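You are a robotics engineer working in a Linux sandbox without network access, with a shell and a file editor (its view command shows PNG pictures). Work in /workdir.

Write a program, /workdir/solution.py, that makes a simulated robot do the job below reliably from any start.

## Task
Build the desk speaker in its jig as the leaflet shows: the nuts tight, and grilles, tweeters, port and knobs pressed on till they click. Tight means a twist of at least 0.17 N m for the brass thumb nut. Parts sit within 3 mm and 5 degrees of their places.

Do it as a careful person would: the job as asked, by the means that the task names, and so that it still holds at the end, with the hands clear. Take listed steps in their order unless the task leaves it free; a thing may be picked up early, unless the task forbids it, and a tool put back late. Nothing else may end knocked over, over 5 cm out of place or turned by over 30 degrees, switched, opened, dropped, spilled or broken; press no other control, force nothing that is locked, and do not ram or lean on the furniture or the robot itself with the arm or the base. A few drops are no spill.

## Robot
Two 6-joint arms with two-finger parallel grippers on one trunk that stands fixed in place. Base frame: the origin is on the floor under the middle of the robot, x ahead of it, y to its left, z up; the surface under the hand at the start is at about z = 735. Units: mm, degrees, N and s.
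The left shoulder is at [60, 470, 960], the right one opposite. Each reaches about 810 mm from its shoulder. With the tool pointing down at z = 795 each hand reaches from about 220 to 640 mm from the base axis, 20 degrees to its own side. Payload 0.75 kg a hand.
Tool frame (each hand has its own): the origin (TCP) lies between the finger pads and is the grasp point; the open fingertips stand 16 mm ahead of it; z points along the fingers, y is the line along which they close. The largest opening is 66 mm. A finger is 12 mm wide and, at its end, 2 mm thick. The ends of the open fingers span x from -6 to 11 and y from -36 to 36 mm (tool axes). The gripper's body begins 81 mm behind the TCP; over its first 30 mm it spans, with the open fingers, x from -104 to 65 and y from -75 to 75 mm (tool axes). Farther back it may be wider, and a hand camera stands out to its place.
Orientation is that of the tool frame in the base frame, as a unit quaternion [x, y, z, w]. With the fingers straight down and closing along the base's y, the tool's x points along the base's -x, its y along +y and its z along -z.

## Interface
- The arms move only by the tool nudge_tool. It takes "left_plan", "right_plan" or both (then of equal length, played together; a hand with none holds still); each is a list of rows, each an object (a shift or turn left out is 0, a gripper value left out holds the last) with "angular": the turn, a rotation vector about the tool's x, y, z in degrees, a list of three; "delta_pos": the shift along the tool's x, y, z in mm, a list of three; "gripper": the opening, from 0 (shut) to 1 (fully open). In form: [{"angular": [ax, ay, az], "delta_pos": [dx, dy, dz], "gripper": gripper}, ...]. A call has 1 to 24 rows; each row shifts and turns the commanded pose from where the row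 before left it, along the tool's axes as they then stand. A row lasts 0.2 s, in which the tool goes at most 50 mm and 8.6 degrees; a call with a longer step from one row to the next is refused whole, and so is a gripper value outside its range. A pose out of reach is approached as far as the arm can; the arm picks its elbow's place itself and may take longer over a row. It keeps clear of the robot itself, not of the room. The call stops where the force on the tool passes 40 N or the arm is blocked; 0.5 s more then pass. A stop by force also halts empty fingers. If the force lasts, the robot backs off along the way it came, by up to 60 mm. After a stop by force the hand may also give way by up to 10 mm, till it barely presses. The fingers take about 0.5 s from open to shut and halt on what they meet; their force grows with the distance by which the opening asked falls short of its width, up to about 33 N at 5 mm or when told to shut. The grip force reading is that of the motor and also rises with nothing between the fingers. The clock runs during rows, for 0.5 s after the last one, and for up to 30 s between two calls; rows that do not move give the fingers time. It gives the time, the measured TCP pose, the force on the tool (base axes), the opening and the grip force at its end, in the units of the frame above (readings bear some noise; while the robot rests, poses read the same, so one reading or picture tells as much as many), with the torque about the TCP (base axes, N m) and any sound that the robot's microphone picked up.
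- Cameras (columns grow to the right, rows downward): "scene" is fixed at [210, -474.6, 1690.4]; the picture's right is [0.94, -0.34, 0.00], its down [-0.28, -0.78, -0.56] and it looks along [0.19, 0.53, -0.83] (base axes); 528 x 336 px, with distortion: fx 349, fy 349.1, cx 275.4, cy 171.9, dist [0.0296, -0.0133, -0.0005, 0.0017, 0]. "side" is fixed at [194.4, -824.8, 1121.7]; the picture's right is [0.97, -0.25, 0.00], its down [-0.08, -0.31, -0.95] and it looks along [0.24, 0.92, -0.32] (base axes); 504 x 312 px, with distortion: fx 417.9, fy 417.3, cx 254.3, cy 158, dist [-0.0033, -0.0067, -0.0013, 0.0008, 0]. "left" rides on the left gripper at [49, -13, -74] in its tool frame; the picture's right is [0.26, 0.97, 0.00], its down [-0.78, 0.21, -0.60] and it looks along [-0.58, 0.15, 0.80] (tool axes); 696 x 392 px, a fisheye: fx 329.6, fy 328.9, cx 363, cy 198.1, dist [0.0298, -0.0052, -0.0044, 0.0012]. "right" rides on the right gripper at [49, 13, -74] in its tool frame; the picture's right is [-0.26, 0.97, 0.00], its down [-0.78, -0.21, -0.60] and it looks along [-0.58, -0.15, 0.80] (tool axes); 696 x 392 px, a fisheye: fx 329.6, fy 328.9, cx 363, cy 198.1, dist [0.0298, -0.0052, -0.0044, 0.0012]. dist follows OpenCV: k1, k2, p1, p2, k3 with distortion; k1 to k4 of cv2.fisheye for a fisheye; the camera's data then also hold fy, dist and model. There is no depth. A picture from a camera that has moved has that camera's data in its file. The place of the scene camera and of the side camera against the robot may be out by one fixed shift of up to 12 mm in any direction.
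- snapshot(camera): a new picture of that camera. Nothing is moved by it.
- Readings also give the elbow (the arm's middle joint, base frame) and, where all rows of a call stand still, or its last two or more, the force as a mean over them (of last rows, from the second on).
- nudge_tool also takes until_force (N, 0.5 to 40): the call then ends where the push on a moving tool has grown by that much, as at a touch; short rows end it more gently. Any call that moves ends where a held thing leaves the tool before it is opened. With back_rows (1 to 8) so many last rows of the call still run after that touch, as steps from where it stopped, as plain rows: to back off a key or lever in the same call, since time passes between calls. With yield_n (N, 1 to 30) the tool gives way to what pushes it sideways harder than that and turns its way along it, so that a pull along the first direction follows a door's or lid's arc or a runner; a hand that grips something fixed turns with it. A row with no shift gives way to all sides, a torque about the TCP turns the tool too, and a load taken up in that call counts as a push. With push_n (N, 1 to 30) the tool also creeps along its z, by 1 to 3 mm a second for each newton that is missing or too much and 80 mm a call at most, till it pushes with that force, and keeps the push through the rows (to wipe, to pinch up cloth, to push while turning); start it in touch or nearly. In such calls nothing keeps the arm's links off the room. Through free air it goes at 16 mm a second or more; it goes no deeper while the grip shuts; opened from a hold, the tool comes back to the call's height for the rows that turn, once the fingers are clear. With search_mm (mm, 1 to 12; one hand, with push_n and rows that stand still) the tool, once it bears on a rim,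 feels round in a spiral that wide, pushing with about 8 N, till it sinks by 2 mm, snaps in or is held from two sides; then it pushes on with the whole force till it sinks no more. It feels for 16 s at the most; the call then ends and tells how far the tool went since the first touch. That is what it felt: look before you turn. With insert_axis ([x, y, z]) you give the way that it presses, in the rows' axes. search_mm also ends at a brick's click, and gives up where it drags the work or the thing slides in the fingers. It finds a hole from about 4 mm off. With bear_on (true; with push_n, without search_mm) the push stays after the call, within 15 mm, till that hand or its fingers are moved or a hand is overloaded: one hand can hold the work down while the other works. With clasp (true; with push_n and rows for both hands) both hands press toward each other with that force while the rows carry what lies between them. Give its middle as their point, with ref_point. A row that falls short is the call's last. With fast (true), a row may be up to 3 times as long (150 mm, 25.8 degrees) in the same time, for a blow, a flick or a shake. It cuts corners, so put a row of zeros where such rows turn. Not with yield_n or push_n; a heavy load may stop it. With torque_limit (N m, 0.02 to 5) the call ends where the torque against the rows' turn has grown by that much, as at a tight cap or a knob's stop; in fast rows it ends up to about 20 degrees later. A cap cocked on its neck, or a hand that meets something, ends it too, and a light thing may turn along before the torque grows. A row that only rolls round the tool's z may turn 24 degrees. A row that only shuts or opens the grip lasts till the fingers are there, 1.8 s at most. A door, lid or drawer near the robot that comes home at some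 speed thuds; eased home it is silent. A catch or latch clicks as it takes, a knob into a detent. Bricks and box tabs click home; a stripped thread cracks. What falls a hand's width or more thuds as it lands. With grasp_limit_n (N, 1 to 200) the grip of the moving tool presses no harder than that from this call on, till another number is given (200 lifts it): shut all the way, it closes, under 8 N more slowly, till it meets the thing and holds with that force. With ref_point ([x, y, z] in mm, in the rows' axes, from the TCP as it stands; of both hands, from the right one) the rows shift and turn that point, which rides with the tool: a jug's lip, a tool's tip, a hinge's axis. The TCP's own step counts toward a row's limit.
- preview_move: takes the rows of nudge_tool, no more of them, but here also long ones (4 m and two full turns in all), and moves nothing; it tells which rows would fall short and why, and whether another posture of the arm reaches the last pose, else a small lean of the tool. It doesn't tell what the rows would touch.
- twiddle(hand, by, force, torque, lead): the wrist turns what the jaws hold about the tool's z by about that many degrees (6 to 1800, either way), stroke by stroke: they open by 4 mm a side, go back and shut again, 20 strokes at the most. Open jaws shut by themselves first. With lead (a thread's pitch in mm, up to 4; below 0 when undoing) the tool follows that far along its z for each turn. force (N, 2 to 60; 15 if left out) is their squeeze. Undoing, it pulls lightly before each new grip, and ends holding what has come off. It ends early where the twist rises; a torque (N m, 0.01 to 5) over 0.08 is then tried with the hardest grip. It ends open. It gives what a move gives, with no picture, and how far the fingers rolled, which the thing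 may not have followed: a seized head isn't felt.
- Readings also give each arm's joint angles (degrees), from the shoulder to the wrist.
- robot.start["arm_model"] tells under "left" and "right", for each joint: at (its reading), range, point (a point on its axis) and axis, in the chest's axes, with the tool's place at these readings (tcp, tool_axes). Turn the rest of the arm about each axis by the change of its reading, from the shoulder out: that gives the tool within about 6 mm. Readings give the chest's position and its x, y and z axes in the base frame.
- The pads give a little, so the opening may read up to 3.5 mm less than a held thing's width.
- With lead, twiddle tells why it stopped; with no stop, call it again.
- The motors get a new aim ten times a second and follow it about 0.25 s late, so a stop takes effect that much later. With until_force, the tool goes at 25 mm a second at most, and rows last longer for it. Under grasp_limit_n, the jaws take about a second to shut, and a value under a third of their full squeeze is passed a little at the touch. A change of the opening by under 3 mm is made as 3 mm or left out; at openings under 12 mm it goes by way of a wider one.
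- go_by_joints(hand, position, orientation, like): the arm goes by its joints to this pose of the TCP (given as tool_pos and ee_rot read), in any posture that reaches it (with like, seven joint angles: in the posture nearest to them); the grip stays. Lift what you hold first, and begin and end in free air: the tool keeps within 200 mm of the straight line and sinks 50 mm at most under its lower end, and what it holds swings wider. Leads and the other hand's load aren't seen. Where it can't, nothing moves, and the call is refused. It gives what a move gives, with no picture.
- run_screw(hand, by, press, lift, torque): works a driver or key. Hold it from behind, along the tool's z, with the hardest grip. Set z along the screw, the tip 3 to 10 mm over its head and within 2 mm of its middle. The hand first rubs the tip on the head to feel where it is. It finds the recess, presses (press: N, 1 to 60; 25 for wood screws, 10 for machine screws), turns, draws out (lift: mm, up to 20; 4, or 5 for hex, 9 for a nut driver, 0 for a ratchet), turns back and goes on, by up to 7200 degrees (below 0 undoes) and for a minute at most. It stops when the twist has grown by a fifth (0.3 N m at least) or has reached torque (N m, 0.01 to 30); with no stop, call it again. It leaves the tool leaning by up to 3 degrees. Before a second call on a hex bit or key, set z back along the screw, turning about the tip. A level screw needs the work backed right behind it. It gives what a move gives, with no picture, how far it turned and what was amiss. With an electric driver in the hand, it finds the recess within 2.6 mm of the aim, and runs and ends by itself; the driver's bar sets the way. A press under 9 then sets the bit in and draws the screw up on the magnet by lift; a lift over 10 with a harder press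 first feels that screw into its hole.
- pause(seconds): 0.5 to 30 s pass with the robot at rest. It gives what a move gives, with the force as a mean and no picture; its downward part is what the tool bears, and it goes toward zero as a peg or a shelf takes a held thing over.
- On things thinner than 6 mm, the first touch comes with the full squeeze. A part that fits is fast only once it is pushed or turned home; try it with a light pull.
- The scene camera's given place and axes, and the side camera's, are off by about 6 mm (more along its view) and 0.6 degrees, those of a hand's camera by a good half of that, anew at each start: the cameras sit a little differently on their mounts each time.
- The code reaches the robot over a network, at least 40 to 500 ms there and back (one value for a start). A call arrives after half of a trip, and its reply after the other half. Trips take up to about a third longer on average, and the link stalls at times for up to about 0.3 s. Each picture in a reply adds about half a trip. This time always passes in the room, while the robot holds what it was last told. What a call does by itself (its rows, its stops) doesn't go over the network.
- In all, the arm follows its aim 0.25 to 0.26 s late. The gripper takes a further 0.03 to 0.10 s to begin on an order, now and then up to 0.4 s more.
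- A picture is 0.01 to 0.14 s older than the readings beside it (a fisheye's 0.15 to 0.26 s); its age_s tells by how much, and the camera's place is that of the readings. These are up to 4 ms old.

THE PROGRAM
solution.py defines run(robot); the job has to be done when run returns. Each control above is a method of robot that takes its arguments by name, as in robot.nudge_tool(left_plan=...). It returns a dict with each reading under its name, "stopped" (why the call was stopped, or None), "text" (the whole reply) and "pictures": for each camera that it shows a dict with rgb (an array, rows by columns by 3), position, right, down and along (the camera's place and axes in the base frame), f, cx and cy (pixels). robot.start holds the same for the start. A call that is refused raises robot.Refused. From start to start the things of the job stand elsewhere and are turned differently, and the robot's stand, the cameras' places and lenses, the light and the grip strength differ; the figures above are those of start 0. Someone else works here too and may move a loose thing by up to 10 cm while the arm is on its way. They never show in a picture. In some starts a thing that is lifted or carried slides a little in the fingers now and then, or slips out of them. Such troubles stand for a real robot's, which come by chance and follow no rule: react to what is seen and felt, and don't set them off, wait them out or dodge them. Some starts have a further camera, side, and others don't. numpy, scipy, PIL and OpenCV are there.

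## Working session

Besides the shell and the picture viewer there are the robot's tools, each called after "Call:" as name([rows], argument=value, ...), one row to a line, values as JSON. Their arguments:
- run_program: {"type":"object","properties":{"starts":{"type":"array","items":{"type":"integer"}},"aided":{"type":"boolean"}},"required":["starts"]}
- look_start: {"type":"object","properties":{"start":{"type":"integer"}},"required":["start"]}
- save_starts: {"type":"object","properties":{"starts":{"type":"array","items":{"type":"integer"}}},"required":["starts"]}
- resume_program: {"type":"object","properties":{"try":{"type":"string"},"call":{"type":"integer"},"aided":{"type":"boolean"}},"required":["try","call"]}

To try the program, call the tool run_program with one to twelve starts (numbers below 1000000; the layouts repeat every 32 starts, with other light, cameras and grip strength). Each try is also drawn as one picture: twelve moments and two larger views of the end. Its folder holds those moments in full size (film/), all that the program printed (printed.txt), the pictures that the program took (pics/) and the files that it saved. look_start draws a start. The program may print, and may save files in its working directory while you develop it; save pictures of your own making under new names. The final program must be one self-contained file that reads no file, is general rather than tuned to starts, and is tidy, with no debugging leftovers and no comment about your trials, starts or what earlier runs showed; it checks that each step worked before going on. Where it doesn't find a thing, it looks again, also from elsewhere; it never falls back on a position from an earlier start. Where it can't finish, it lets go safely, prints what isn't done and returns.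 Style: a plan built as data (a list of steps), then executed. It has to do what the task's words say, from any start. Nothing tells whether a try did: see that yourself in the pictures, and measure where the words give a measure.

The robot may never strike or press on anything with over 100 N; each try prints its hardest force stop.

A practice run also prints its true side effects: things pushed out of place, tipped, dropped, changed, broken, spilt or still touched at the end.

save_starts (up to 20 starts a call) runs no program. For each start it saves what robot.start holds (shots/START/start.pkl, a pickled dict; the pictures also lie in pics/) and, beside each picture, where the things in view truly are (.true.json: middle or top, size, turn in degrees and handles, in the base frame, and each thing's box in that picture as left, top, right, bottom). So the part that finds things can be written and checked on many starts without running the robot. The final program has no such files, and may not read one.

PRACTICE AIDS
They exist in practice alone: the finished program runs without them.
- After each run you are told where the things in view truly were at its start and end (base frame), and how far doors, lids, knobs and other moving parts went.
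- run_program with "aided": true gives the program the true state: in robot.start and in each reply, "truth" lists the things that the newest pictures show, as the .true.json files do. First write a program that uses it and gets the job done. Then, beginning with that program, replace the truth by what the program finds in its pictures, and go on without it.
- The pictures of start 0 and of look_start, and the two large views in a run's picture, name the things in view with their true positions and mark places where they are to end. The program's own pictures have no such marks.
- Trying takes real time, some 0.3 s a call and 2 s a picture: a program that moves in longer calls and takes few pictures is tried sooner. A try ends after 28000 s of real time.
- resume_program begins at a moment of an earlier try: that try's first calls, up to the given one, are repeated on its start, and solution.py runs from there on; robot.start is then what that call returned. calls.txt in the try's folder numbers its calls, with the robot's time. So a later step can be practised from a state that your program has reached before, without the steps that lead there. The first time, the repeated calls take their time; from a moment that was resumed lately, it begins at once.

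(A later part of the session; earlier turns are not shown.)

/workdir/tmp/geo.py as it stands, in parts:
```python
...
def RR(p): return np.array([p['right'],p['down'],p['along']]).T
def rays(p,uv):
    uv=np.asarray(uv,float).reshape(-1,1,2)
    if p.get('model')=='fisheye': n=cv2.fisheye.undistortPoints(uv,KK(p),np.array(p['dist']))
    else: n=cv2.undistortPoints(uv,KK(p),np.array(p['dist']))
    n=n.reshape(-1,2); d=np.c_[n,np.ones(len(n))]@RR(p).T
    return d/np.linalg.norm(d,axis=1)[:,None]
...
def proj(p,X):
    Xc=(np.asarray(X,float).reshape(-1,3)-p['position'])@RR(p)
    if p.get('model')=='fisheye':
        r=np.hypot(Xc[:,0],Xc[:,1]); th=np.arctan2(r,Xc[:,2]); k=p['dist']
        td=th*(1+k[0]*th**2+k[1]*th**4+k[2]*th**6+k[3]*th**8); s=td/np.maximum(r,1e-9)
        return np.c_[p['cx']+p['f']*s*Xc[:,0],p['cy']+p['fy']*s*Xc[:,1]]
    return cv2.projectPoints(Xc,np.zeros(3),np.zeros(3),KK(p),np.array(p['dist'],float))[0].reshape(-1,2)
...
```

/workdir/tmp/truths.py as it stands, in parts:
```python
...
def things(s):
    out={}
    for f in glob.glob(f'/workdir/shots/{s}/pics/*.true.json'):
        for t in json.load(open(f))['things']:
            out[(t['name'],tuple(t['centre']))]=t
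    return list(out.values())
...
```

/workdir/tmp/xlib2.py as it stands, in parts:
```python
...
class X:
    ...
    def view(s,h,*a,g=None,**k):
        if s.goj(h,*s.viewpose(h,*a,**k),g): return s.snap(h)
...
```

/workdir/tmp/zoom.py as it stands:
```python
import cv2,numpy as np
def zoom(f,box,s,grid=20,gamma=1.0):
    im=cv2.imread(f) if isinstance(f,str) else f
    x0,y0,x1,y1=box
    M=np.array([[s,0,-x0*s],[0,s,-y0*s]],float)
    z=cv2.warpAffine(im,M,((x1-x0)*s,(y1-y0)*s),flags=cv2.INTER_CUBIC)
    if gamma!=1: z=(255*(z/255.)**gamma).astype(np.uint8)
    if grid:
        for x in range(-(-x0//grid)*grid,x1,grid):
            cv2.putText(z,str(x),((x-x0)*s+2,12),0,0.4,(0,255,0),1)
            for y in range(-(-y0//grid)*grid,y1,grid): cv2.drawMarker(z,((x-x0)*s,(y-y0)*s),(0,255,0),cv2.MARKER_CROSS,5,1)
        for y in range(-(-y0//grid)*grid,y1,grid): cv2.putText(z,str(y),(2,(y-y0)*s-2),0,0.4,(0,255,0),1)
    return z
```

View /workdir/tmp/a.png

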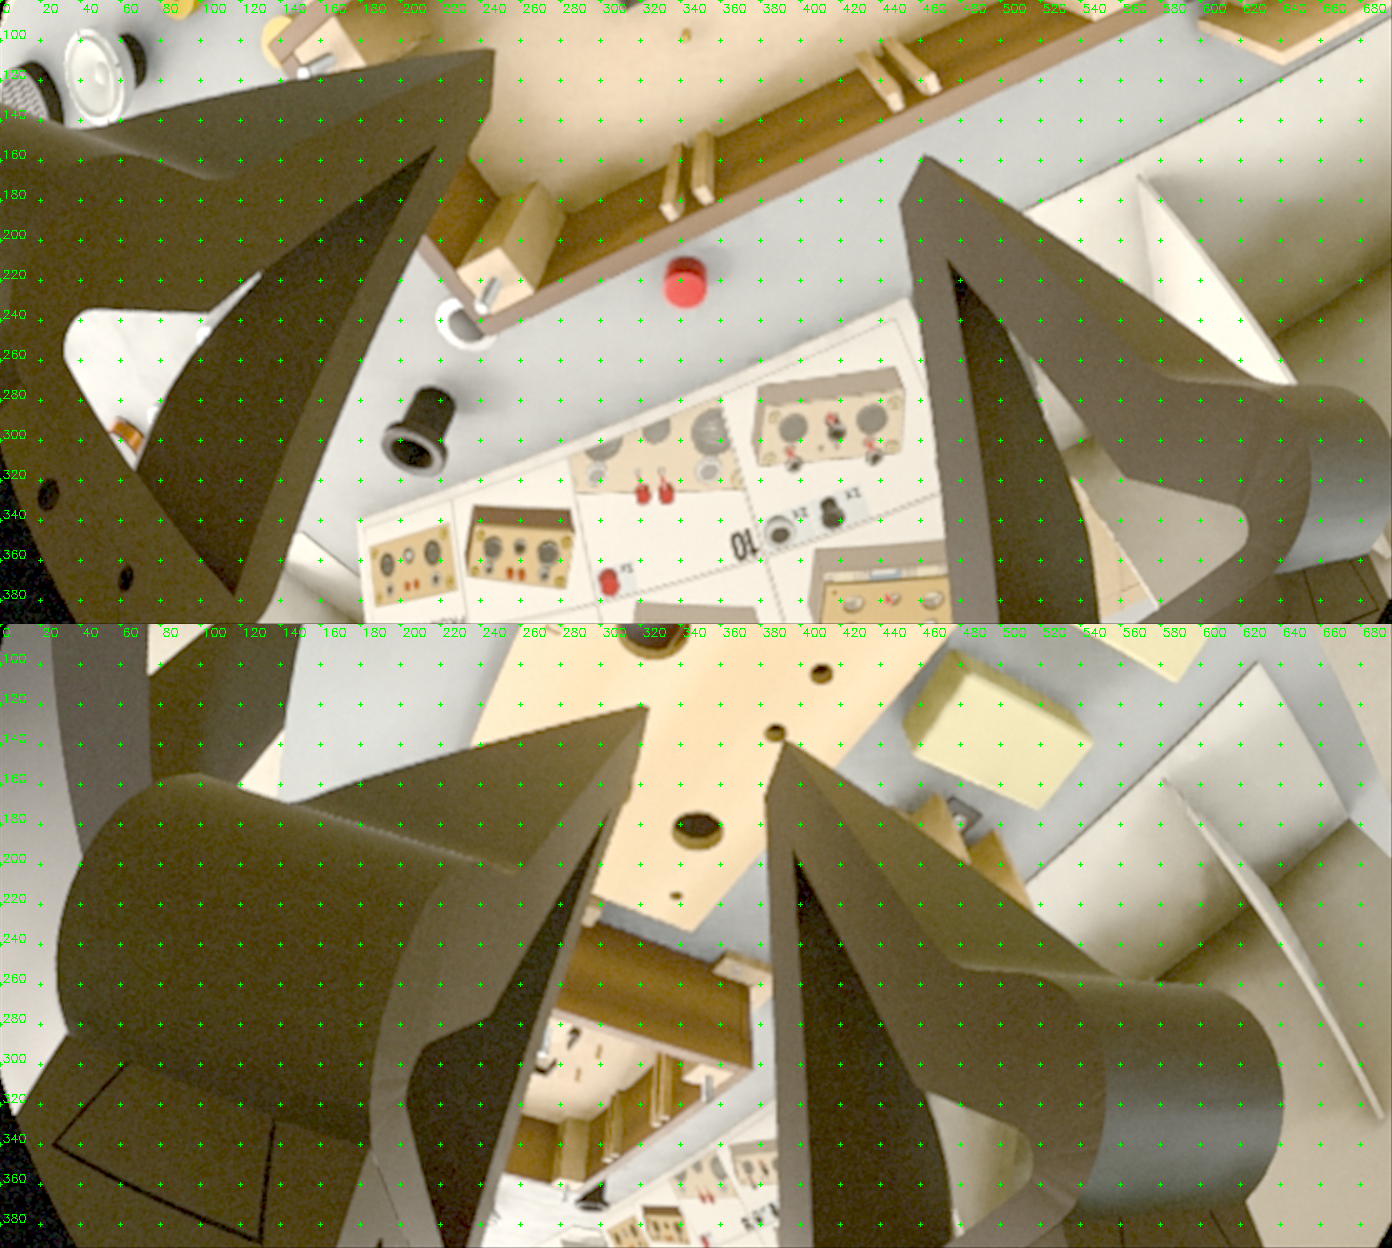

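View /workdir/tmp/b.png

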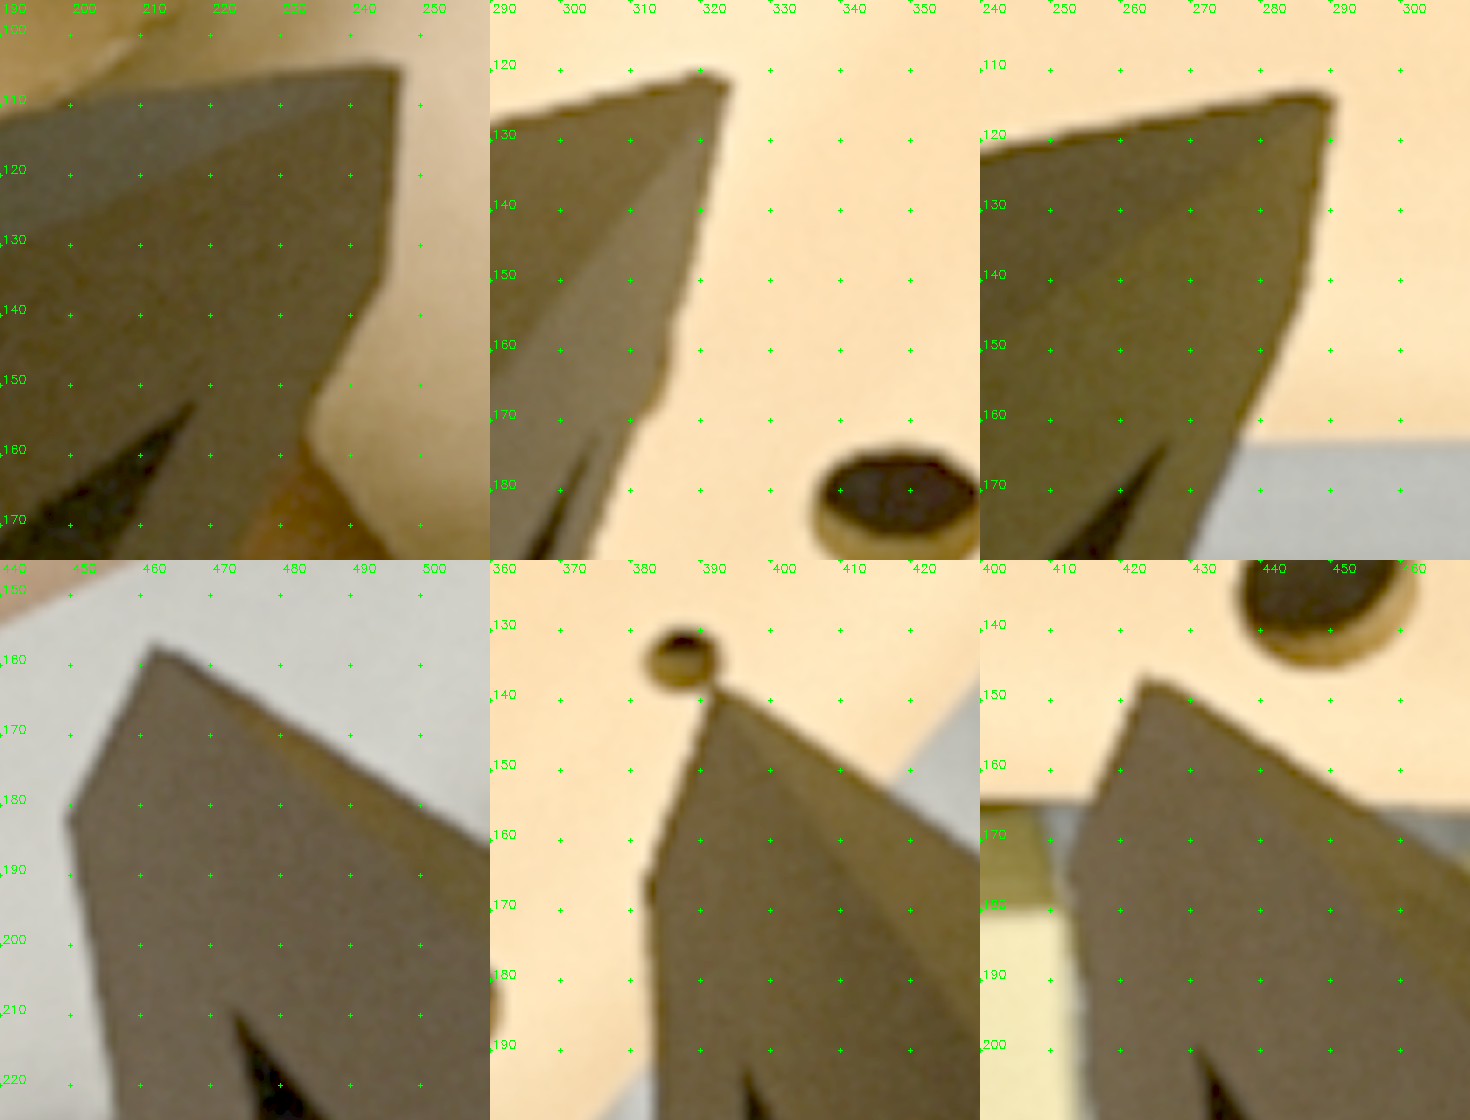

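```bash
cd /workdir/tmp; cat > fing.py <<'E'
from geo import *
import pickle
from scipy.optimize import least_squares
np.set_printoptions(suppress=True,precision=3,linewidth=200)
for h in('left','right'):
  A=[];B=[];I=[]
  for s in range(32):
    st=pickle.load(open(f'../shots/{s}/start.pkl','rb')); p=st['pictures'][h]
    R=Rot.from_quat(st[h+'_ee_rot']).as_matrix(); A.append(R.T@(p['position']-st[h+'_tool_pos'])); B.append(R.T@RR(p)); I.append([p['f'],p['cx'],p['cy'],*p['dist'],*p['rgb'].shape])
  print(h,np.mean(A,0),np.std(A,0),np.mean(B,0).T,np.std(B,0).max(),np.min(I,0),np.max(I,0),sep='\n')
st=pickle.load(open(f'../shots/0/start.pkl','rb')); p=dict(st['pictures']['left']); R=Rot.from_quat(st['left_ee_rot']).as_matrix()
c0=R.T@(p['position']-st['left_tool_pos']); Rc=R.T@RR(p)
obs={'A':[(-33,247.3,104.5),(-20,291,114.2),(-10,324.5,122.2),(33,462,157.3),(20,423.2,146.8),(10,391.8,138.5)],
'B':[(-33,244.8,135),(-20,286,144),(33,449.5,182),(20,412.5,173),(10,382,165)],
'C':[(-33,218,152.5),(-20,267,163),(-10,305.5,172),(33,473.5,209.5),(20,431.5,199.5),(10,396.5,192.5)],
'D':[(-33,116,169),(-10,258,204),(33,583,269),(10,474,249)]}
def cam(x):
    q=dict(p); M=Rc@Rot.from_rotvec(x[3:6]).as_matrix(); q.update(position=c0+x[:3],right=M[:,0],down=M[:,1],along=M[:,2]); return q
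def res(x):
    q=cam(x); r=[x[:3]/3,x[3:6]/.006]
    for i,o in enumerate(obs.values()):
        P=x[6+3*i:9+3*i]
        for y,u,v in o: r.append((proj(q,[P[0],y+np.sign(y)*P[1],P[2]])[0]-[u,v])*2)
    return np.concatenate(r)
s=least_squares(res,np.r_[np.zeros(6),[5,0,16,-5,0,16,0,0,0,10,0,-30]]); print(s.x[:6],s.x[6:].reshape(-1,3),np.abs(s.fun).max())
q=cam(s.x)
def ony(uv,y): d=rays(q,uv); return q['position']+d*((y-q['position'][1])/d[:,1])[:,None]
print(ony([(135,380),(190,250)],-33),ony([(483,392),(465,290)],33))
print(ony([(655,300),(640,366),(560,392)],33))
# outer +x edge: planes through camera
n=[]
for y,a,b in((-33,(243,104),(37,144)),(-10,(320,120),(143,170)),(33,(464,157.5),(647,272)),(10,(394,138.5),(562,255))):
    d=rays(q,[a,b]); N=np.cross(*d); N/=np.linalg.norm(N); n.append((y,N))
for z in (16,-20,-50):
    M=np.array([[N[0],np.sign(y)*N[1]] for y,N in n]); b=np.array([N@q['position']-N[1]*y-N[2]*z for y,N in n]); print(z,np.linalg.lstsq(M,b)[:2])
E
python3 fing.py
```

```text
left
[ 48.571 -12.872 -74.675]
[0.59  0.665 0.359]
[[ 0.257  0.966 -0.   ]
 [-0.776  0.206 -0.596]
 [-0.576  0.153  0.803]]
0.0009532438081304947
[329.6   363.    198.1     0.03   -0.005  -0.004   0.001 392.    696.      3.   ]
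[329.6   363.    198.1     0.03   -0.005  -0.004   0.001 392.    696.      3.   ]
right
[ 48.635  12.847 -73.805]
[0.905 0.838 0.19 ]
[[-0.256  0.967  0.   ]
 [-0.776 -0.205 -0.596]
 [-0.576 -0.153  0.803]]
0.0011473435550486057
[329.6   363.    198.1     0.03   -0.005  -0.004   0.001 392.    696.      3.   ]
[329.6   363.    198.1     0.03   -0.005  -0.004   0.001 392.    696.      3.   ]
[ 0.001  3.69   0.     0.002 -0.002 -0.007] [[  8.212   0.267  13.211]
 [ -1.681   0.21   13.311]
 [  2.077   1.96   -5.252]
 [ 19.455   5.541 -41.764]] 7.256186025372358
[[ -9.579 -33.    -60.042]
 [ -8.293 -33.    -29.525]] [[-11.227  33.    -51.655]
 [ -9.253  33.    -24.888]]
[[ 30.588  33.    -58.69 ]
 [ 24.351  33.    -64.51 ]
 [  9.489  33.    -60.695]]
16 (array([7.22, 1.68]), array([0.089]))
-20 (array([16.906, 12.055]), array([0.262]))
-50 (array([24.977, 20.701]), array([0.992]))
```

```bash
cd /workdir/tmp; cat >> fing.py <<'E'
print((s.fun[6:]/2).reshape(-1,2).round(1).tolist())
for run in('005_start0','005_start5'):
  for l in pickle.load(open(f'../runs/{run}/log.pkl','rb')):
    if l.get('snap')=='left':
        r=l['r'];R=Rot.from_quat(r['left_ee_rot']).as_matrix(); print(R.T@(l['pic']['position']-r['left_tool_pos']),r['left_width'],l['pic']['age_s'],end='; ')
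  print()
from zoom import *
ims=[]
for s in range(12):
    im=cv2.imread(f'../shots/{s}/pics/000_left.png'); ims.append(np.hstack([zoom(im,(215,85,275,165),2,gamma=.6),zoom(im,(430,135,490,215),2,gamma=.6)]))
cv2.imwrite('a.png',np.vstack([np.hstack(ims[i:i+6]) for i in (0,6)]))
E
python3 fing.py | tail -3
```

```text
[[1.0, 0.8], [0.0, 0.1], [0.1, -0.4], [-0.1, 0.1], [0.7, -0.0], [0.7, -0.0], [0.8, -0.2], [0.3, -0.5], [-0.1, 0.3], [0.2, 0.1], [0.6, 0.7], [0.6, -0.0], [-0.1, -0.0], [-0.1, -0.5], [0.1, 0.5], [0.1, 0.7], [-0.1, -0.5], [-3.6, 0.5], [1.3, 0.3], [-3.1, -1.7], [0.8, -0.4]]
[ 48.056 -12.452 -75.904] 66.0 0.203; [ 48.401 -12.386 -74.548] 66.0 0.173; [ 48.745 -11.579 -75.207] 66.0 0.186; [ 48.06  -12.174 -74.22 ] 66.0 0.181; [ 48.308 -11.989 -74.541] 66.0 0.194; [ 47.34  -12.638 -74.546] 66.0 0.182; [ 49.426 -12.638 -74.867] 66.0 0.193; [ 48.191 -12.133 -74.478] 66.0 0.179; [ 48.791 -12.872 -74.669] 66.0 0.183; [ 48.417 -12.27  -74.559] 40.0 0.175; [ 48.704 -12.075 -74.294] 20.0 0.189; [ 47.548 -13.061 -74.677] 0.0 0.186; 
[ 49.153 -12.491 -76.035] 65.9 0.241; [ 48.653 -12.278 -74.611] 65.9 0.249; [ 49.176 -13.179 -75.022] 65.9 0.242; [ 48.871 -12.332 -75.35 ] 65.9 0.237; [ 49.032 -12.155 -74.985] 40.0 0.22; [ 49.506 -12.767 -74.627] 20.0 0.226; [ 48.341 -12.577 -74.693] 0.0 0.242; 
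```

View /workdir/tmp/a.png

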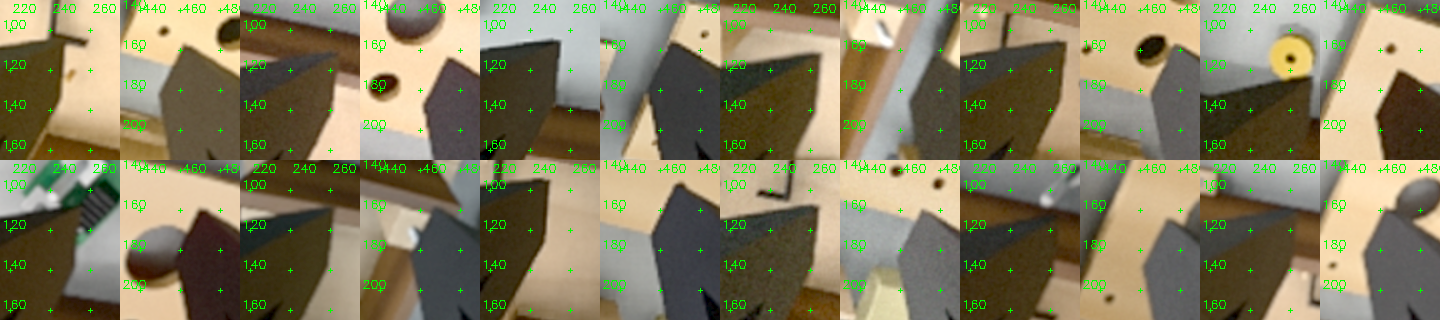

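```bash
mkdir -p /workdir/src && cd /workdir/src && cat > a_base.py <<'E'
import cv2
import numpy as np
from scipy.spatial.transform import Rotation

cv2.setNumThreads(1)

# ---------------------------------------------------------------------------------------------
# Poses: 4 x 4 matrices, millimetres and degrees
# ---------------------------------------------------------------------------------------------

UP = np.array([0.0, 0.0, 1.0])
TABLE = 735.0


def rot_y(angle):
    c, s = np.cos(np.radians(angle)), np.sin(np.radians(angle))
    return np.array([[c, 0, s], [0, 1, 0], [-s, 0, c]])


def rot_z(angle):
    c, s = np.cos(np.radians(angle)), np.sin(np.radians(angle))
    return np.array([[c, -s, 0], [s, c, 0], [0, 0, 1]])


def rot(vector):
    return cv2.Rodrigues(np.radians(np.asarray(vector, float)))[0]


def rotvec(R):
    return Rotation.from_matrix(R).as_rotvec(degrees=True)


def pose(p=(0, 0, 0), R=None):
    T = np.eye(4)
    T[:3, 3] = p
    if R is not None:
        T[:3, :3] = R
    return T


def upright(x, y, z, yaw=0.0):
    return pose((x, y, z), rot_z(yaw))


def inv(T):
    return pose(-T[:3, :3].T @ T[:3, 3], T[:3, :3].T)


def apply(T, points):
    return np.asarray(points, float) @ T[:3, :3].T + T[:3, 3]


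def shifted(T, by):
    return pose(T[:3, 3] + by, T[:3, :3])


def lifted(T, height):
    return shifted(T, height * UP)


def turned(T, R, pivot):
    return pose(pivot + R @ (T[:3, 3] - pivot), R @ T[:3, :3])


def twisted(T, twist, pivot):
    """T turned by twist[3:] about the pivot, then shifted by twist[:3]."""
    return shifted(turned(T, rot(twist[3:]), pivot), twist[:3])


def twist_between(A, B, pivot):
    """The twist about the pivot that takes A to B."""
    D = B @ inv(A)
    return np.r_[apply(D, pivot) - pivot, rotvec(D[:3, :3])]


def yaw_of(T):
    return np.degrees(np.arctan2(T[1, 0] - T[0, 1], T[0, 0] + T[1, 1]))


def tilt_of(T):
    return np.degrees(np.arccos(np.clip(T[2, 2], -1, 1)))


def wrap(angle, period=360.0):
    return (angle + period / 2) % period - period / 2


def unit(v):
    return v / np.maximum(np.linalg.norm(v, axis=-1, keepdims=True), 1e-12)


def distance(A, B):
    """The level distance between two poses."""
    return float(np.linalg.norm(A[:2, 3] - B[:2, 3]))

E
cat > b_shape.py <<'E'

# ---------------------------------------------------------------------------------------------
# Shapes: coloured boxes and upright cylinders
# ---------------------------------------------------------------------------------------------

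SIDE_SHADE = 0.55


def box(x, y, z, colour, edges=True):
    return "box", np.array([sorted(x), sorted(y), sorted(z)], float).T.ravel(), colour, edges


def cylinder(x, y, z, diameter, colour, edges=True):
    return "cylinder", np.array([x, y, z[0], diameter / 2, 0, z[1]], float), colour, edges


def spot(x, y, z, diameter, colour):
    """A hole or a round patch in a top face."""
    return cylinder(x, y, (z, z + 0.02), diameter, colour)


def span(middle, size):
    return middle - size / 2, middle + size / 2


class Shape:
    """A rigid thing made of solids, with points spread along its edges."""

    def __init__(self, solids, spacing=3.0):
        solids = sorted(solids, key=lambda solid: solid[0])
        self.solids = solids
        self.boxes = np.array([s[1] for s in solids if s[0] == "box"]).reshape(-1, 6)
        self.cylinders = np.array([s[1] for s in solids if s[0] == "cylinder"]).reshape(-1, 6)
        self.colours = np.array([s[2] for s in solids], float)
        self.spacing = spacing
        rows = [np.c_[points, tangents, np.full(len(points), i)]
                for i, (kind, size, _, edges) in enumerate(solids) if edges
                for points, tangents in (self._box_edges if kind == "box" else self._rims)(size)]
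        self.rigid_edges = np.vstack(rows + [np.zeros((0, 7))])
        ends = np.vstack([self.boxes[:, :3], self.boxes[:, 3:]] + [
            [[x - r, y - r, z0], [x + r, y + r, z1]] for x, y, z0, r, _, z1 in self.cylinders])
        self.low, self.high = ends.min(0), ends.max(0)

    def _spread(self, start, end):
        count = max(1, int(np.linalg.norm(end - start) / self.spacing))
        along = (np.arange(count) + 0.5)[:, None] / count
        return start + along * (end - start), np.tile(unit(end - start), (count, 1))

    def _box_edges(self, size):
        for axis in range(3):
            for a in (0, 3):
                for b in (0, 3):
                    i, j = (axis + 1) % 3, (axis + 2) % 3
                    start = size[:3].copy()
                    start[i], start[j] = size[i + a], size[j + b]
                    end = start.copy()
                    end[axis] = size[axis + 3]
                    if end[axis] - start[axis] > 1.0:
                        yield self._spread(start, end)

    def _rims(self, size):
        x, y, z0, radius, _, z1 = size
        angle = np.linspace(0, 2 * np.pi, max(10, int(2 * np.pi * radius / self.spacing)), False)
        c, s = np.cos(angle), np.sin(angle)
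        for z in (z1, z0) if z1 - z0 > 0.5 else (z1,):
            yield np.c_[x + radius * c, y + radius * s, z + 0 * c], np.c_[-s, c, 0 * c]

    def edges(self, eye):
        """Rows of point, tangent and solid, with the cylinders' outlines as seen from the eye."""
        rows = [self.rigid_edges]
        for i, (x, y, z0, radius, _, z1) in enumerate(self.cylinders, len(self.boxes)):
            away = np.hypot(eye[0] - x, eye[1] - y)
            if self.solids[i][3] and z1 - z0 > 2 and away > radius * 1.2:
                for side in (-1, 1):
                    a = np.arctan2(eye[1] - y, eye[0] - x) + side * np.arccos(radius / away)
                    foot = np.array([x + radius * np.cos(a), y + radius * np.sin(a), z0])
                    points, tangents = self._spread(foot, foot + (z1 - z0) * UP)
                    rows.append(np.c_[points, tangents, np.full(len(points), i)])
        return np.vstack(rows)

    def cast(self, eye, rays):
        """How far each ray goes till it meets the shape, and the colour there."""
        reach = np.full(len(rays), np.inf)
        colour = np.zeros((len(rays), 3))
        inverse = 1 / np.where(np.abs(rays) < 1e-9, 1e-9, rays)
        a, b = (self.low - eye) * inverse, (self.high - eye) * inverse
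        near = np.flatnonzero(np.minimum(a, b).max(1) <= np.maximum(a, b).min(1))
        if not len(near):
            return reach, colour
        rays, inverse = rays[near], inverse[near]

        def slab(table, axis):
            a = np.outer(inverse[:, axis], table[:, axis] - eye[axis])
            b = np.outer(inverse[:, axis], table[:, axis + 3] - eye[axis])
            return np.minimum(a, b), np.maximum(a, b)

        (x0, x1), (y0, y1) = slab(self.boxes, 0), slab(self.boxes, 1)
        offset = self.cylinders[:, :2] - eye[:2]
        flat = np.maximum((rays[:, :2] ** 2).sum(1), 1e-12)[:, None]
        middle = rays[:, :2] @ offset.T / flat
        half = middle ** 2 - ((offset ** 2).sum(1) - self.cylinders[:, 3] ** 2) / flat
        half = np.where(half > 0, np.sqrt(np.abs(half)), -1.0)
        side_in = np.hstack([np.maximum(x0, y0), middle - half])
        side_out = np.hstack([np.minimum(x1, y1), middle + half])
        top_in, top_out = slab(np.vstack([self.boxes, self.cylinders]), 2)
        enter = np.maximum(side_in, top_in)
        enter[(enter > np.minimum(side_out, top_out)) | (enter < 0)] = np.inf
        first = np.arange(len(rays)), enter.argmin(1)
        reach[near] = enter[first]
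        shade = np.where(top_in[first] > side_in[first], 1.0, SIDE_SHADE)
        colour[near] = self.colours[first[1]] * shade[:, None]
        return reach, colour

    def gap(self, points):
        """The distance of each point from the shape, below zero inside it."""
        b, c = self.boxes, self.cylinders
        outside = np.maximum(b[:, :3] - points[:, None], points[:, None] - b[:, 3:])
        radial = np.linalg.norm(points[:, None, :2] - c[:, :2], axis=2) - c[:, 3]
        axial = np.maximum(c[:, 2] - points[:, 2:], points[:, 2:] - c[:, 5])
        outside = np.concatenate([outside, np.stack([radial, axial, axial * 0 - 1e3], 2)], 1)
        signed = np.linalg.norm(np.maximum(outside, 0), axis=2) + np.minimum(outside.max(2), 0)
        return signed.min(1)


def cast_scene(things, eye, rays):
    """Casts rays against (shape, pose) pairs and the table: their reach, colour and thing."""
    reach = np.where(rays[:, 2] < 0, (TABLE - 0.5 - eye[2]) / np.minimum(rays[:, 2], -1e-9), 1e5)
    colour = np.tile(np.array(GREY, float), (len(rays), 1))
    which = np.full(len(rays), -1)
    for i, (shape, T) in enumerate(things):
        far, seen = shape.cast(apply(inv(T), eye), rays @ T[:3, :3])
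        nearer = far < reach + (30 if i == 0 else 0) * (which < 0)
        reach[nearer], colour[nearer], which[nearer] = far[nearer], seen[nearer], i
    return reach, colour, which

E
cat > c_view.py <<'E'

# ---------------------------------------------------------------------------------------------
# Pictures, and fitting shapes to their edges
# ---------------------------------------------------------------------------------------------

class Fit:
    """A fitted pose: how well it is pinned down, and what share of its edges was found."""

    def __init__(self, T, information=None, share=0.0, count=0):
        self.T, self.information, self.share, self.count = T, information, share, count


class View:
    """One picture of a hand's fisheye camera, with the camera's pose T."""

    def __init__(self, picture, T):
        self.T = T
        self.image = cv2.GaussianBlur(picture["rgb"].astype(np.float32), (0, 0), 0.7)
        self.focal = np.array([picture["f"], picture.get("fy", picture["f"])])
        self.centre = np.array([picture["cx"], picture["cy"]])
        self.dist = np.asarray(picture["dist"], float)
        self.size = np.array(self.image.shape[1::-1])
        self.free = np.zeros(self.image.shape[:2], np.uint8)
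        cv2.circle(self.free, tuple(int(c) for c in self.centre), int(1.08 * self.focal[0]), 1, -1)
        self.free[:3] = self.free[-3:] = self.free[:, :3] = self.free[:, -3:] = 0

    @property
    def eye(self):
        return self.T[:3, 3]

    def _bent(self, angle):
        return angle * np.polyval(np.r_[self.dist[::-1], 1], angle ** 2)

    def project(self, points):
        local = (points - self.eye) @ self.T[:3, :3]
        radius = np.maximum(np.hypot(local[..., 0], local[..., 1]), 1e-9)
        angle = np.arctan2(radius, local[..., 2])
        bent = np.where(angle < 1.4, self._bent(angle), angle + 0.1)
        return self.centre + self.focal * local[..., :2] * (bent / radius)[..., None]

    def rays(self, pixels):
        flat = (np.asarray(pixels, float) - self.centre) / self.focal
        bent = np.maximum(np.linalg.norm(flat, axis=-1), 1e-9)
        angle = bent
        for _ in range(4):
            angle = angle + bent - self._bent(angle)
        local = np.concatenate([flat * (np.sin(angle) / bent)[..., None], np.cos(angle)[..., None]], -1)
        return local @ self.T[:3, :3].T

    def on_level(self, pixels, z):
        rays = self.rays(pixels)
        return self.eye + rays * ((z - self.eye[2]) / np.minimum(rays[..., 2:], -1e-3))

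    def sample(self, pixels, image=None):
        image = self.image if image is None else image
        grid = np.asarray(pixels, np.float32).reshape(len(pixels), -1, 2)
        values = cv2.remap(image, grid, None, cv2.INTER_LINEAR, borderMode=cv2.BORDER_REPLICATE)
        return values.reshape(np.shape(pixels)[:-1] + image.shape[2:])

    def shows(self, pixels):
        u = np.clip(np.rint(pixels), 0, self.size - 1).astype(int)
        return self.free[u[..., 1], u[..., 0]] > 0

    def normals(self, points, tangents):
        pixels = self.project(points)
        along = unit(self.project(points + 0.1 * tangents) - pixels)
        return pixels, np.c_[-along[:, 1], along[:, 0]]

    def visible_edges(self, shape, T, others=(), most=500):
        """The shape's edge points in sight, with the colour step that is expected across each."""
        rows = shape.edges(apply(inv(T), self.eye))
        rows = rows[self.shows(self.project(apply(T, rows[:, :3])))]
        if len(rows) > 4 * most:
            rows = rows[np.linspace(0, len(rows) - 1, 4 * most).astype(int)]
        points = apply(T, rows[:, :3])
        pixels, normals = self.normals(points, rows[:, 3:6] @ T[:3, :3].T)
        rays = self.rays(np.vstack([pixels, pixels - 1.3 * normals, pixels + 1.3 * normals]))
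        reach, colour, _ = cast_scene([(shape, T), *others], self.eye, rays)
        reach, colour = reach.reshape(3, -1), colour.reshape(3, -1, 3)
        step = colour[2] - colour[1]
        contrast = np.linalg.norm(step, axis=1) / (np.linalg.norm(colour[1] + colour[2], axis=1) + 1)
        seen = (reach[0] > np.linalg.norm(points - self.eye, axis=1) - 0.3) & (contrast > 0.06)
        return rows[seen], unit(step[seen])

    def edge_offsets(self, pixels, normals, steps, reach):
        """How far along its normal each edge lies in the picture, and how marked it is."""
        offsets = np.arange(-reach - 1.5, reach + 1.6, 0.5)
        line = pixels[:, None] + offsets[None, :, None] * normals[:, None]
        aside = np.c_[normals[:, 1], -normals[:, 0]][:, None]
        profile = sum(self.sample(line + k * aside) for k in (-1.2, 0, 1.2)) / 3
        change = profile[:, 2:] - profile[:, :-2]
        size = np.linalg.norm(change, axis=2)
        agreement = np.einsum("nkc,nc->nk", change, steps) / (size + 1e-3)
        slope = size * np.clip(0.25 + 1.5 * agreement, 0, 1) * self.shows(line[:, 1:-1])
        middle = slope[:, 1:-1]
        peak = (middle >= slope[:, :-2]) & (middle > slope[:, 2:])
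        marked = middle / (np.linalg.norm(profile[:, 2:-2], axis=2) + 60)
        merit = np.minimum(marked, 0.1) * peak * np.exp(-0.8 * (offsets[2:-2] / reach) ** 2)
        i, k = np.arange(len(pixels)), merit.argmax(1)
        a, b, c = slope[i, k], slope[i, k + 1], slope[i, k + 2]
        fine = np.clip(0.25 * (c - a) / np.maximum(2 * b - a - c, 1e-6), -0.3, 0.3)
        return offsets[2:-2][k] + fine, marked[i, k] * peak[i, k]

    def fit(self, shape, start, leeway, pivot=None, others=(), reaches=(6, 3, 2), prior=None):
        """Moves the shape from its start pose onto the picture's edges.

        leeway: how far the pose may be from the prior, as a twist about the pivot."""
        prior = start if prior is None else prior
        pivot = prior[:3, 3] if pivot is None else pivot
        stiffness = np.diag(1 / np.square(leeway)) if np.ndim(leeway) == 1 else np.linalg.inv(leeway)
        twist = twist_between(prior, start, pivot)
        for reach in reaches:
            T = twisted(prior, twist, pivot)
            rows, steps = self.visible_edges(shape, T, others)
            if len(rows) < 6:
                return Fit(T)
            points = apply(T, rows[:, :3])
            pixels, normals = self.normals(points, rows[:, 3:6] @ T[:3, :3].T)
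            offsets, marked = self.edge_offsets(pixels, normals, steps, reach)
            pull = np.stack([((self.project(points + 0.1 * e) - pixels) * normals).sum(1) * 10
                             for e in np.eye(3)], 1)
            J = np.hstack([pull, np.radians(np.cross(points - pivot - twist[:3], pull))])
            trust = np.clip((marked - 0.012) / 0.04, 0, 1) * min(1.0, 60 / len(rows))
            change = np.zeros(6)
            for scale in np.geomspace(reach, max(0.5, reach / 6), 7):
                weight = trust / (1 + ((offsets - J @ change) / scale) ** 2) ** 2 / max(0.5, reach / 6) ** 2
                information = J.T @ (J * weight[:, None])
                change = np.linalg.solve(information + stiffness, J.T @ (weight * offsets) - stiffness @ twist)
            twist = twist_between(prior, twisted(T, change, pivot + twist[:3]), pivot)
        found = (np.abs(offsets - J @ change) < 1.0) & (marked > 0.02)
        return Fit(twisted(prior, twist, pivot), information, found.mean(), int(found.sum()))

    def best_shifts(self, shape, T, radius, others=(), count=1):
        """The shifts in the picture that lay most of the shape's edges on matching ones."""
        rows, steps = self.visible_edges(shape, T, others, most=300)
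        if len(rows) < 6:
            return []
        pick = np.linspace(0, len(rows) - 1, min(len(rows), 250)).astype(int)
        rows, steps = rows[pick], steps[pick]
        pixels, normals = self.normals(apply(T, rows[:, :3]), rows[:, 3:6] @ T[:3, :3].T)
        soft = cv2.GaussianBlur(self.image, (0, 0), 1.5)
        scale = (self.free / (np.linalg.norm(soft, axis=2) + 60))[..., None].astype(np.float32)
        slopes = np.dstack([np.gradient(soft, axis=1) * scale, np.gradient(soft, axis=0) * scale])
        slopes = np.pad(slopes, ((radius, radius), (radius, radius), (0, 0)))
        total = np.zeros((radius + 1, radius + 1), np.float32)
        for (u, v), normal, step in zip(np.rint(pixels).astype(int), normals, steps):
            patch = slopes[v:v + 2 * radius + 1:2, u:u + 2 * radius + 1:2]
            total += np.clip(patch @ np.outer(normal, step).ravel().astype(np.float32), -0.01, 0.03)
        peaks = np.argwhere(total == cv2.dilate(total, np.ones((5, 5))))
        peaks = peaks[np.argsort(-total[tuple(peaks.T)])[:count]]
        return [(total[v, u] / len(rows) / 0.03, pixels.mean(0), 2.0 * np.array([u, v]) - radius)
                for v, u in peaks]

    def search(self, shape, prior, leeway, pivot, radius, others=(), variants=(), tries=2):
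        """Fits a shape that may be far from its prior in the picture."""
        starts = []
        for T in (prior, *variants):
            for score, middle, shift in self.best_shifts(shape, T, radius, others, tries):
                a, b = self.rays([middle, middle + shift])
                starts.append((score, turned(T, rot(np.degrees(np.cross(a, b))), self.eye)))
        starts.sort(key=lambda start: -start[0])
        fits = [self.fit(shape, T, leeway, pivot, others, (12, 8, 5, 3, 2), prior) for _, T in starts[:tries]]
        return max(fits, key=lambda fit: fit.share, default=Fit(prior))

E
cat > ../tmp/dev.py <<'E'
import sys,glob,pickle,json,time
for f in sorted(glob.glob('/workdir/src/[a-z]_*.py')): exec(compile(open(f).read(),f,'exec'))
np.set_printoptions(suppress=True,precision=2,linewidth=200)
def loadpic(f):
    p=json.load(open(f.replace('.png','.json')))
    p={k:(np.array(v) if isinstance(v,list) else v) for k,v in p.items()}
    p['rgb']=cv2.imread(f)[...,::-1].copy(); return p
def campose(p): return pose(p['position'],Rotation.from_matrix(np.array([p['right'],p['down'],p['along']]).T).as_matrix())
def overlay(view,things,s=2,box=None,others=(),gamma=.8,rgb=None):
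    im=view.image if rgb is None else rgb
    im=(255*(np.clip(im,0,255)/255.)**gamma*np.where(view.free,1,.8)[...,None]).astype(np.uint8)[...,::-1]
    x0,y0,x1,y1=box or (0,0,*view.size)
    z=cv2.warpAffine(im,np.array([[s,0,-x0*s],[0,s,-y0*s]],float),(int((x1-x0)*s),int((y1-y0)*s)),flags=cv2.INTER_CUBIC)
    for i,(sh,T) in enumerate(things):
        rows,st=view.visible_edges(sh,T,[t for j,t in enumerate(things) if j!=i]+list(others),most=5000)
        if not len(rows): continue
        px,n=view.normals(apply(T,rows[:,:3]),rows[:,3:6]@T[:3,:3].T); off,m=view.edge_offsets(px,n,st,2)
        for p,o,k in zip(px,off,m): cv2.circle(z,tuple(np.rint((p-[x0,y0])*s*16).astype(int)),14,(0,255,0) if abs(o)<1 and k>.02 else (255,0,255),-1,cv2.LINE_AA,4)
    return z
def tile(ims,cols,out='/workdir/tmp/a.png'):
    ims=list(ims)
    while len(ims)%cols: ims.append(np.zeros_like(ims[0]))
    cv2.imwrite(out,np.vstack([np.hstack(ims[i:i+cols]) for i in range(0,len(ims),cols)]))
E
cd ../tmp; cat > pnp0.py <<'E'
from dev import *
from scipy.optimize import least_squares
p=loadpic('../runs/004_start0/pics/048_left.png'); v=View(p,campose(p))
# image right = +x, down = -y
pts={(-70,-140,72):(238.5,304),(70,-140,72):(432,310),(-62,-132,72):(248,298),(62,-132,72):(423.5,304.5)}
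lines=[((-70,0,72),(181,2)),((-70,0,72),(192,105)),((70,0,72),(492,2)),((70,0,72),(471,150)),((-62,0,72),(198,2)),((62,0,72),(474.5,2))]
C=upright(490,125,735); T0=v.T
def res(x):
    v.T=twisted(T0,x,T0[:3,3]); r=[x/[30,30,30,5,5,5]]
    for P,uv in pts.items(): r.append(v.project(apply(C,P))-uv)
    for P,uv in lines: r.append([(v.on_level(uv,735+P[2])[0]-490-P[0])*2])
    return np.concatenate(r)
s=least_squares(res,np.zeros(6)); res(s.x); print(s.x,s.fun)
def at(name,z,*uv): print(name,z,(v.on_level(np.array(uv,float),735+z)-[490,125,735])[:,:2].round(1).tolist())
at('post top',72,(243,276),(274.5,277.5),(279,299.5),(394,282),(427,282.5),(391,304),(260,289),(409.5,293))
for z in (6,8,10): at('floor',z,(291,246),(386,247.5),(241,20),(244,80),(437,60),(431,120),(289,225),(388,228))
for z in (14,18): at('cradle',z,(259,31),(332,28),(260,66),(266,66),(332,65),(327,65),(266,142),(332,142),(264,108),(332,107))
at('pins',8,(365,54),(362,117))
for z in (64,68,72): at('rails',z,(200,10),(212,9),(200,20),(202,38),(203,46),(470,11),(457,10),(470,21),(467,40),(467,48),(223,178),(225,199),(447,177),(436,183),(443,204))
for z in (88,92): at('stud',z,(255,308),(411.5,313))
E
echo "GREY=(165,165,162)" > ../src/d_models.py; python3 pnp0.py
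```

```text
[  8.48 -10.39   1.1    0.41  -1.7    1.69] [ 0.28 -0.35  0.04  0.08 -0.34  0.34  0.63  0.22  0.45  0.7  -0.68 -0.07 -0.13 -0.69 -0.83 -0.23 -0.08  0.73  1.11 -0.53]
post top 72 [[-60.6, -109.8], [-38.7, -109.2], [-38.6, -131.1], [39.0, -109.7], [61.0, -110.3], [39.1, -131.9], [-50.7, -121.4], [50.6, -120.4]]
floor 6 [[-41.3, -137.2], [40.0, -135.7], [-64.0, 44.0], [-64.4, 3.4], [62.6, 19.3], [63.1, -22.4], [-41.0, -114.7], [40.1, -114.9]]
floor 8 [[-40.8, -135.5], [39.8, -134.1], [-63.2, 44.0], [-63.7, 3.8], [62.2, 19.5], [62.7, -21.8], [-40.5, -113.3], [39.8, -113.4]]
floor 10 [[-40.3, -133.8], [39.5, -132.4], [-62.5, 44.0], [-62.9, 4.2], [61.7, 19.8], [62.2, -21.2], [-40.0, -111.8], [39.6, -112.0]]
cradle 14 [[-49.7, 36.2], [-4.5, 36.8], [-50.1, 13.7], [-46.1, 13.5], [-4.2, 13.7], [-7.3, 13.6], [-49.9, -38.9], [-4.1, -38.3], [-49.2, -14.5], [-4.0, -13.8]]
cradle 18 [[-48.5, 36.3], [-4.1, 37.0], [-48.8, 14.3], [-45.0, 14.1], [-3.9, 14.3], [-6.9, 14.2], [-48.7, -37.3], [-3.7, -36.7], [-48.0, -13.3], [-3.7, -12.7]]
pins 8 [[16.0, 20.4], [15.6, -22.0]]
rails 64 [[-64.5, 51.3], [-58.1, 51.0], [-64.8, 46.3], [-64.4, 37.2], [-64.2, 33.1], [62.6, 51.5], [56.3, 51.1], [63.1, 46.7], [62.7, 37.4], [63.1, 33.5], [-63.0, -40.6], [-64.4, -54.7], [62.6, -36.4], [56.9, -40.4], [63.2, -54.0]]
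rails 68 [[-62.6, 51.1], [-56.3, 50.8], [-62.9, 46.3], [-62.5, 37.4], [-62.3, 33.4], [61.3, 51.3], [55.2, 50.9], [61.8, 46.7], [61.4, 37.6], [61.8, 33.8], [-61.1, -38.4], [-62.4, -52.2], [61.4, -34.3], [55.8, -38.3], [61.9, -51.5]]
rails 72 [[-60.6, 50.9], [-54.5, 50.7], [-60.9, 46.2], [-60.5, 37.6], [-60.3, 33.7], [60.1, 51.2], [54.1, 50.8], [60.5, 46.6], [60.1, 37.7], [60.5, 34.1], [-59.2, -36.3], [-60.5, -49.6], [60.1, -32.3], [54.7, -36.1], [60.6, -49.0]]
stud 88 [[-50.7, -122.7], [50.3, -122.1]]
stud 92 [[-48.8, -117.6], [49.2, -117.1]]
```

```bash
cd /workdir/tmp; cat > pm.py <<'E'
from dev import *
PLY=(235,190,130); WALNUT=(125,85,55); BLACK=(35,33,32); BRASS=(215,165,45); STEEL=(200,200,200); DARK=(45,35,25)
def cab(d):
    S=[box((-70+d['t'],70-d['t']),(-140+d['t'],140-d['t']),(0,d['fl']),(200,160,110),False)]
    H=d['H'];t=d['t']
    for s in(-1,1):
        S+=[box((s*70,s*(70-t)),(-140,140),(0,H),WALNUT),box((-70+t,70-t),(s*140,s*(140-t)),(0,H),WALNUT)]
        S+=[box((s*(70-t),s*(70-t-.01)),(-140+t,140-t),(d['fl'],d['fl']+.01),WALNUT),box((-70+t,70-t),(s*(140-t),s*(140-t-.01)),(d['fl'],d['fl']+.01),WALNUT)]
        S+=[cylinder(d['px'],s*d['py'],(d['fl'],d['pz']),d['pd'],(170,115,20))]
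        cz=(d['fl'],d['cz'])
        S+=[box((d['c0'],d['c1']),(s*d['cy'],s*(d['cy']-d['ct'])),cz,BLACK),box((d['c0'],d['c0']+d['ct']),(s*d['cy'],s*d['cg']),cz,BLACK),box((d['c1'],d['c1']-d['ct']),(s*d['cy'],s*d['cg']),cz,BLACK)]
        for u in(-1,1):
            S+=[box((u*d['pin'],u*(70-t)),(s*(70+d['pin']),s*(140-t)),(d['fl'],d['pH']),PLY),cylinder(u*d['sx'],s*d['sy'],(H,d['sz']),d['sd'],STEEL)]
            for k in(-1,1): S+=[box((u*(70-t),u*d['rx']),(s*(d['ry']+k*d['r0']),s*(d['ry']+k*d['r1'])),(d['fl'],d['rz']),PLY)]
    return Shape(S)
CAB=dict(t=9,fl=9,H=72,px=16,py=21,pz=19,pd=4,cz=17,c0=-49,c1=-4,cy=37.5,ct=3,cg=14,pin=39,pH=72,sx=50,sy=120,sz=90,sd=6,rx=55,ry=44,r0=4,r1=8.5,rz=67)
def baf(d):
    S=[box((-70,70),(-140,140),(-9,0),(245,195,125)),spot(d['ox'],0,0,d['od'],DARK)]
    for s in(-1,1):
        S+=[spot(d['dx'],s*d['dy'],0,d['dd'],DARK),spot(d['tx'],s*d['ty'],0,d['td'],DARK),spot(d['kx'],s*d['ky'],0,d['kd'],DARK)]
        S+=[spot(u*d['sx'],s*d['sy'],0,d['sd'],DARK) for u in(-1,1)]
    return Shape(S)
BAF=dict(ox=-24,od=28,dx=-14,dy=76,dd=40,tx=42,ty=76,td=24,kx=40,ky=16,kd=9,sx=50,sy=120,sd=7)
def crude(v):
    for poly in ([(250,98),(0,135),(0,392),(150,392),(252,140)],[(460,150),(696,280),(696,392),(478,392),(443,182)]):
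        yield np.array(poly)
def mkview(f,w=66):
    p=loadpic(f); v=View(p,campose(p)); a,b=crude(v); k=(66-w)/2
    a=a+[3.4*k,.7*k]; b=b-[3.1*k,.8*k]; a[1:3,0]=0; b[1:3,0]=696; a[3,0]+=k; b[3,0]-=k;a[2:4,1]=392;b[2:4,1]=392; b[1,1]-=k
    for q in (a,b):
        if 'right' in f: q=q*[-1,1]+[726,0]
        cv2.fillPoly(v.free,[q.astype(np.int32)],0); cv2.polylines(v.free,[q.astype(np.int32)],True,0,14)
    return v
def basepos(s):
    from truths import things
    return np.array([t for t in things(s) if t['name']=='front baffle'][0]['centre'])
if __name__=='__main__':
    ims=[]
    for f,w,sh,T in (('130_left',66,cab(CAB),upright(490,125,735)),('140_left',66,cab(CAB),upright(490,125,735)),('144_left',40,baf(BAF),upright(410,458,764)),('155_right',40,cab(CAB),upright(490,125,735))):
        v=mkview(f'../runs/005_start0/pics/{f}.png',w); t=time.time()
        r=v.search(sh,T,[15,15,15,5,5,5],v.eye,40); print(r.share,r.count,twist_between(T,r.T,v.eye),time.time()-t)
        ims.append(overlay(v,[(sh,r.T)],2,(80,0,620,260)))
    tile(ims,2)
E
python3 pm.py
```

```text
0.6120042872454448 571 [-12.08   4.02  -2.12   1.66   0.12  -0.38] 0.16048860549926758
0.7046580773042617 711 [-11.5    4.61   1.77   0.4    0.82  -1.42] 0.13315057754516602
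0.7422222222222222 334 [-0.84 -2.19  4.29 -0.69  1.2  -1.16] 0.061959266662597656
0.6277712952158693 538 [-3.22  4.1  -3.16 -0.51  1.47 -0.46] 0.1329357624053955
```

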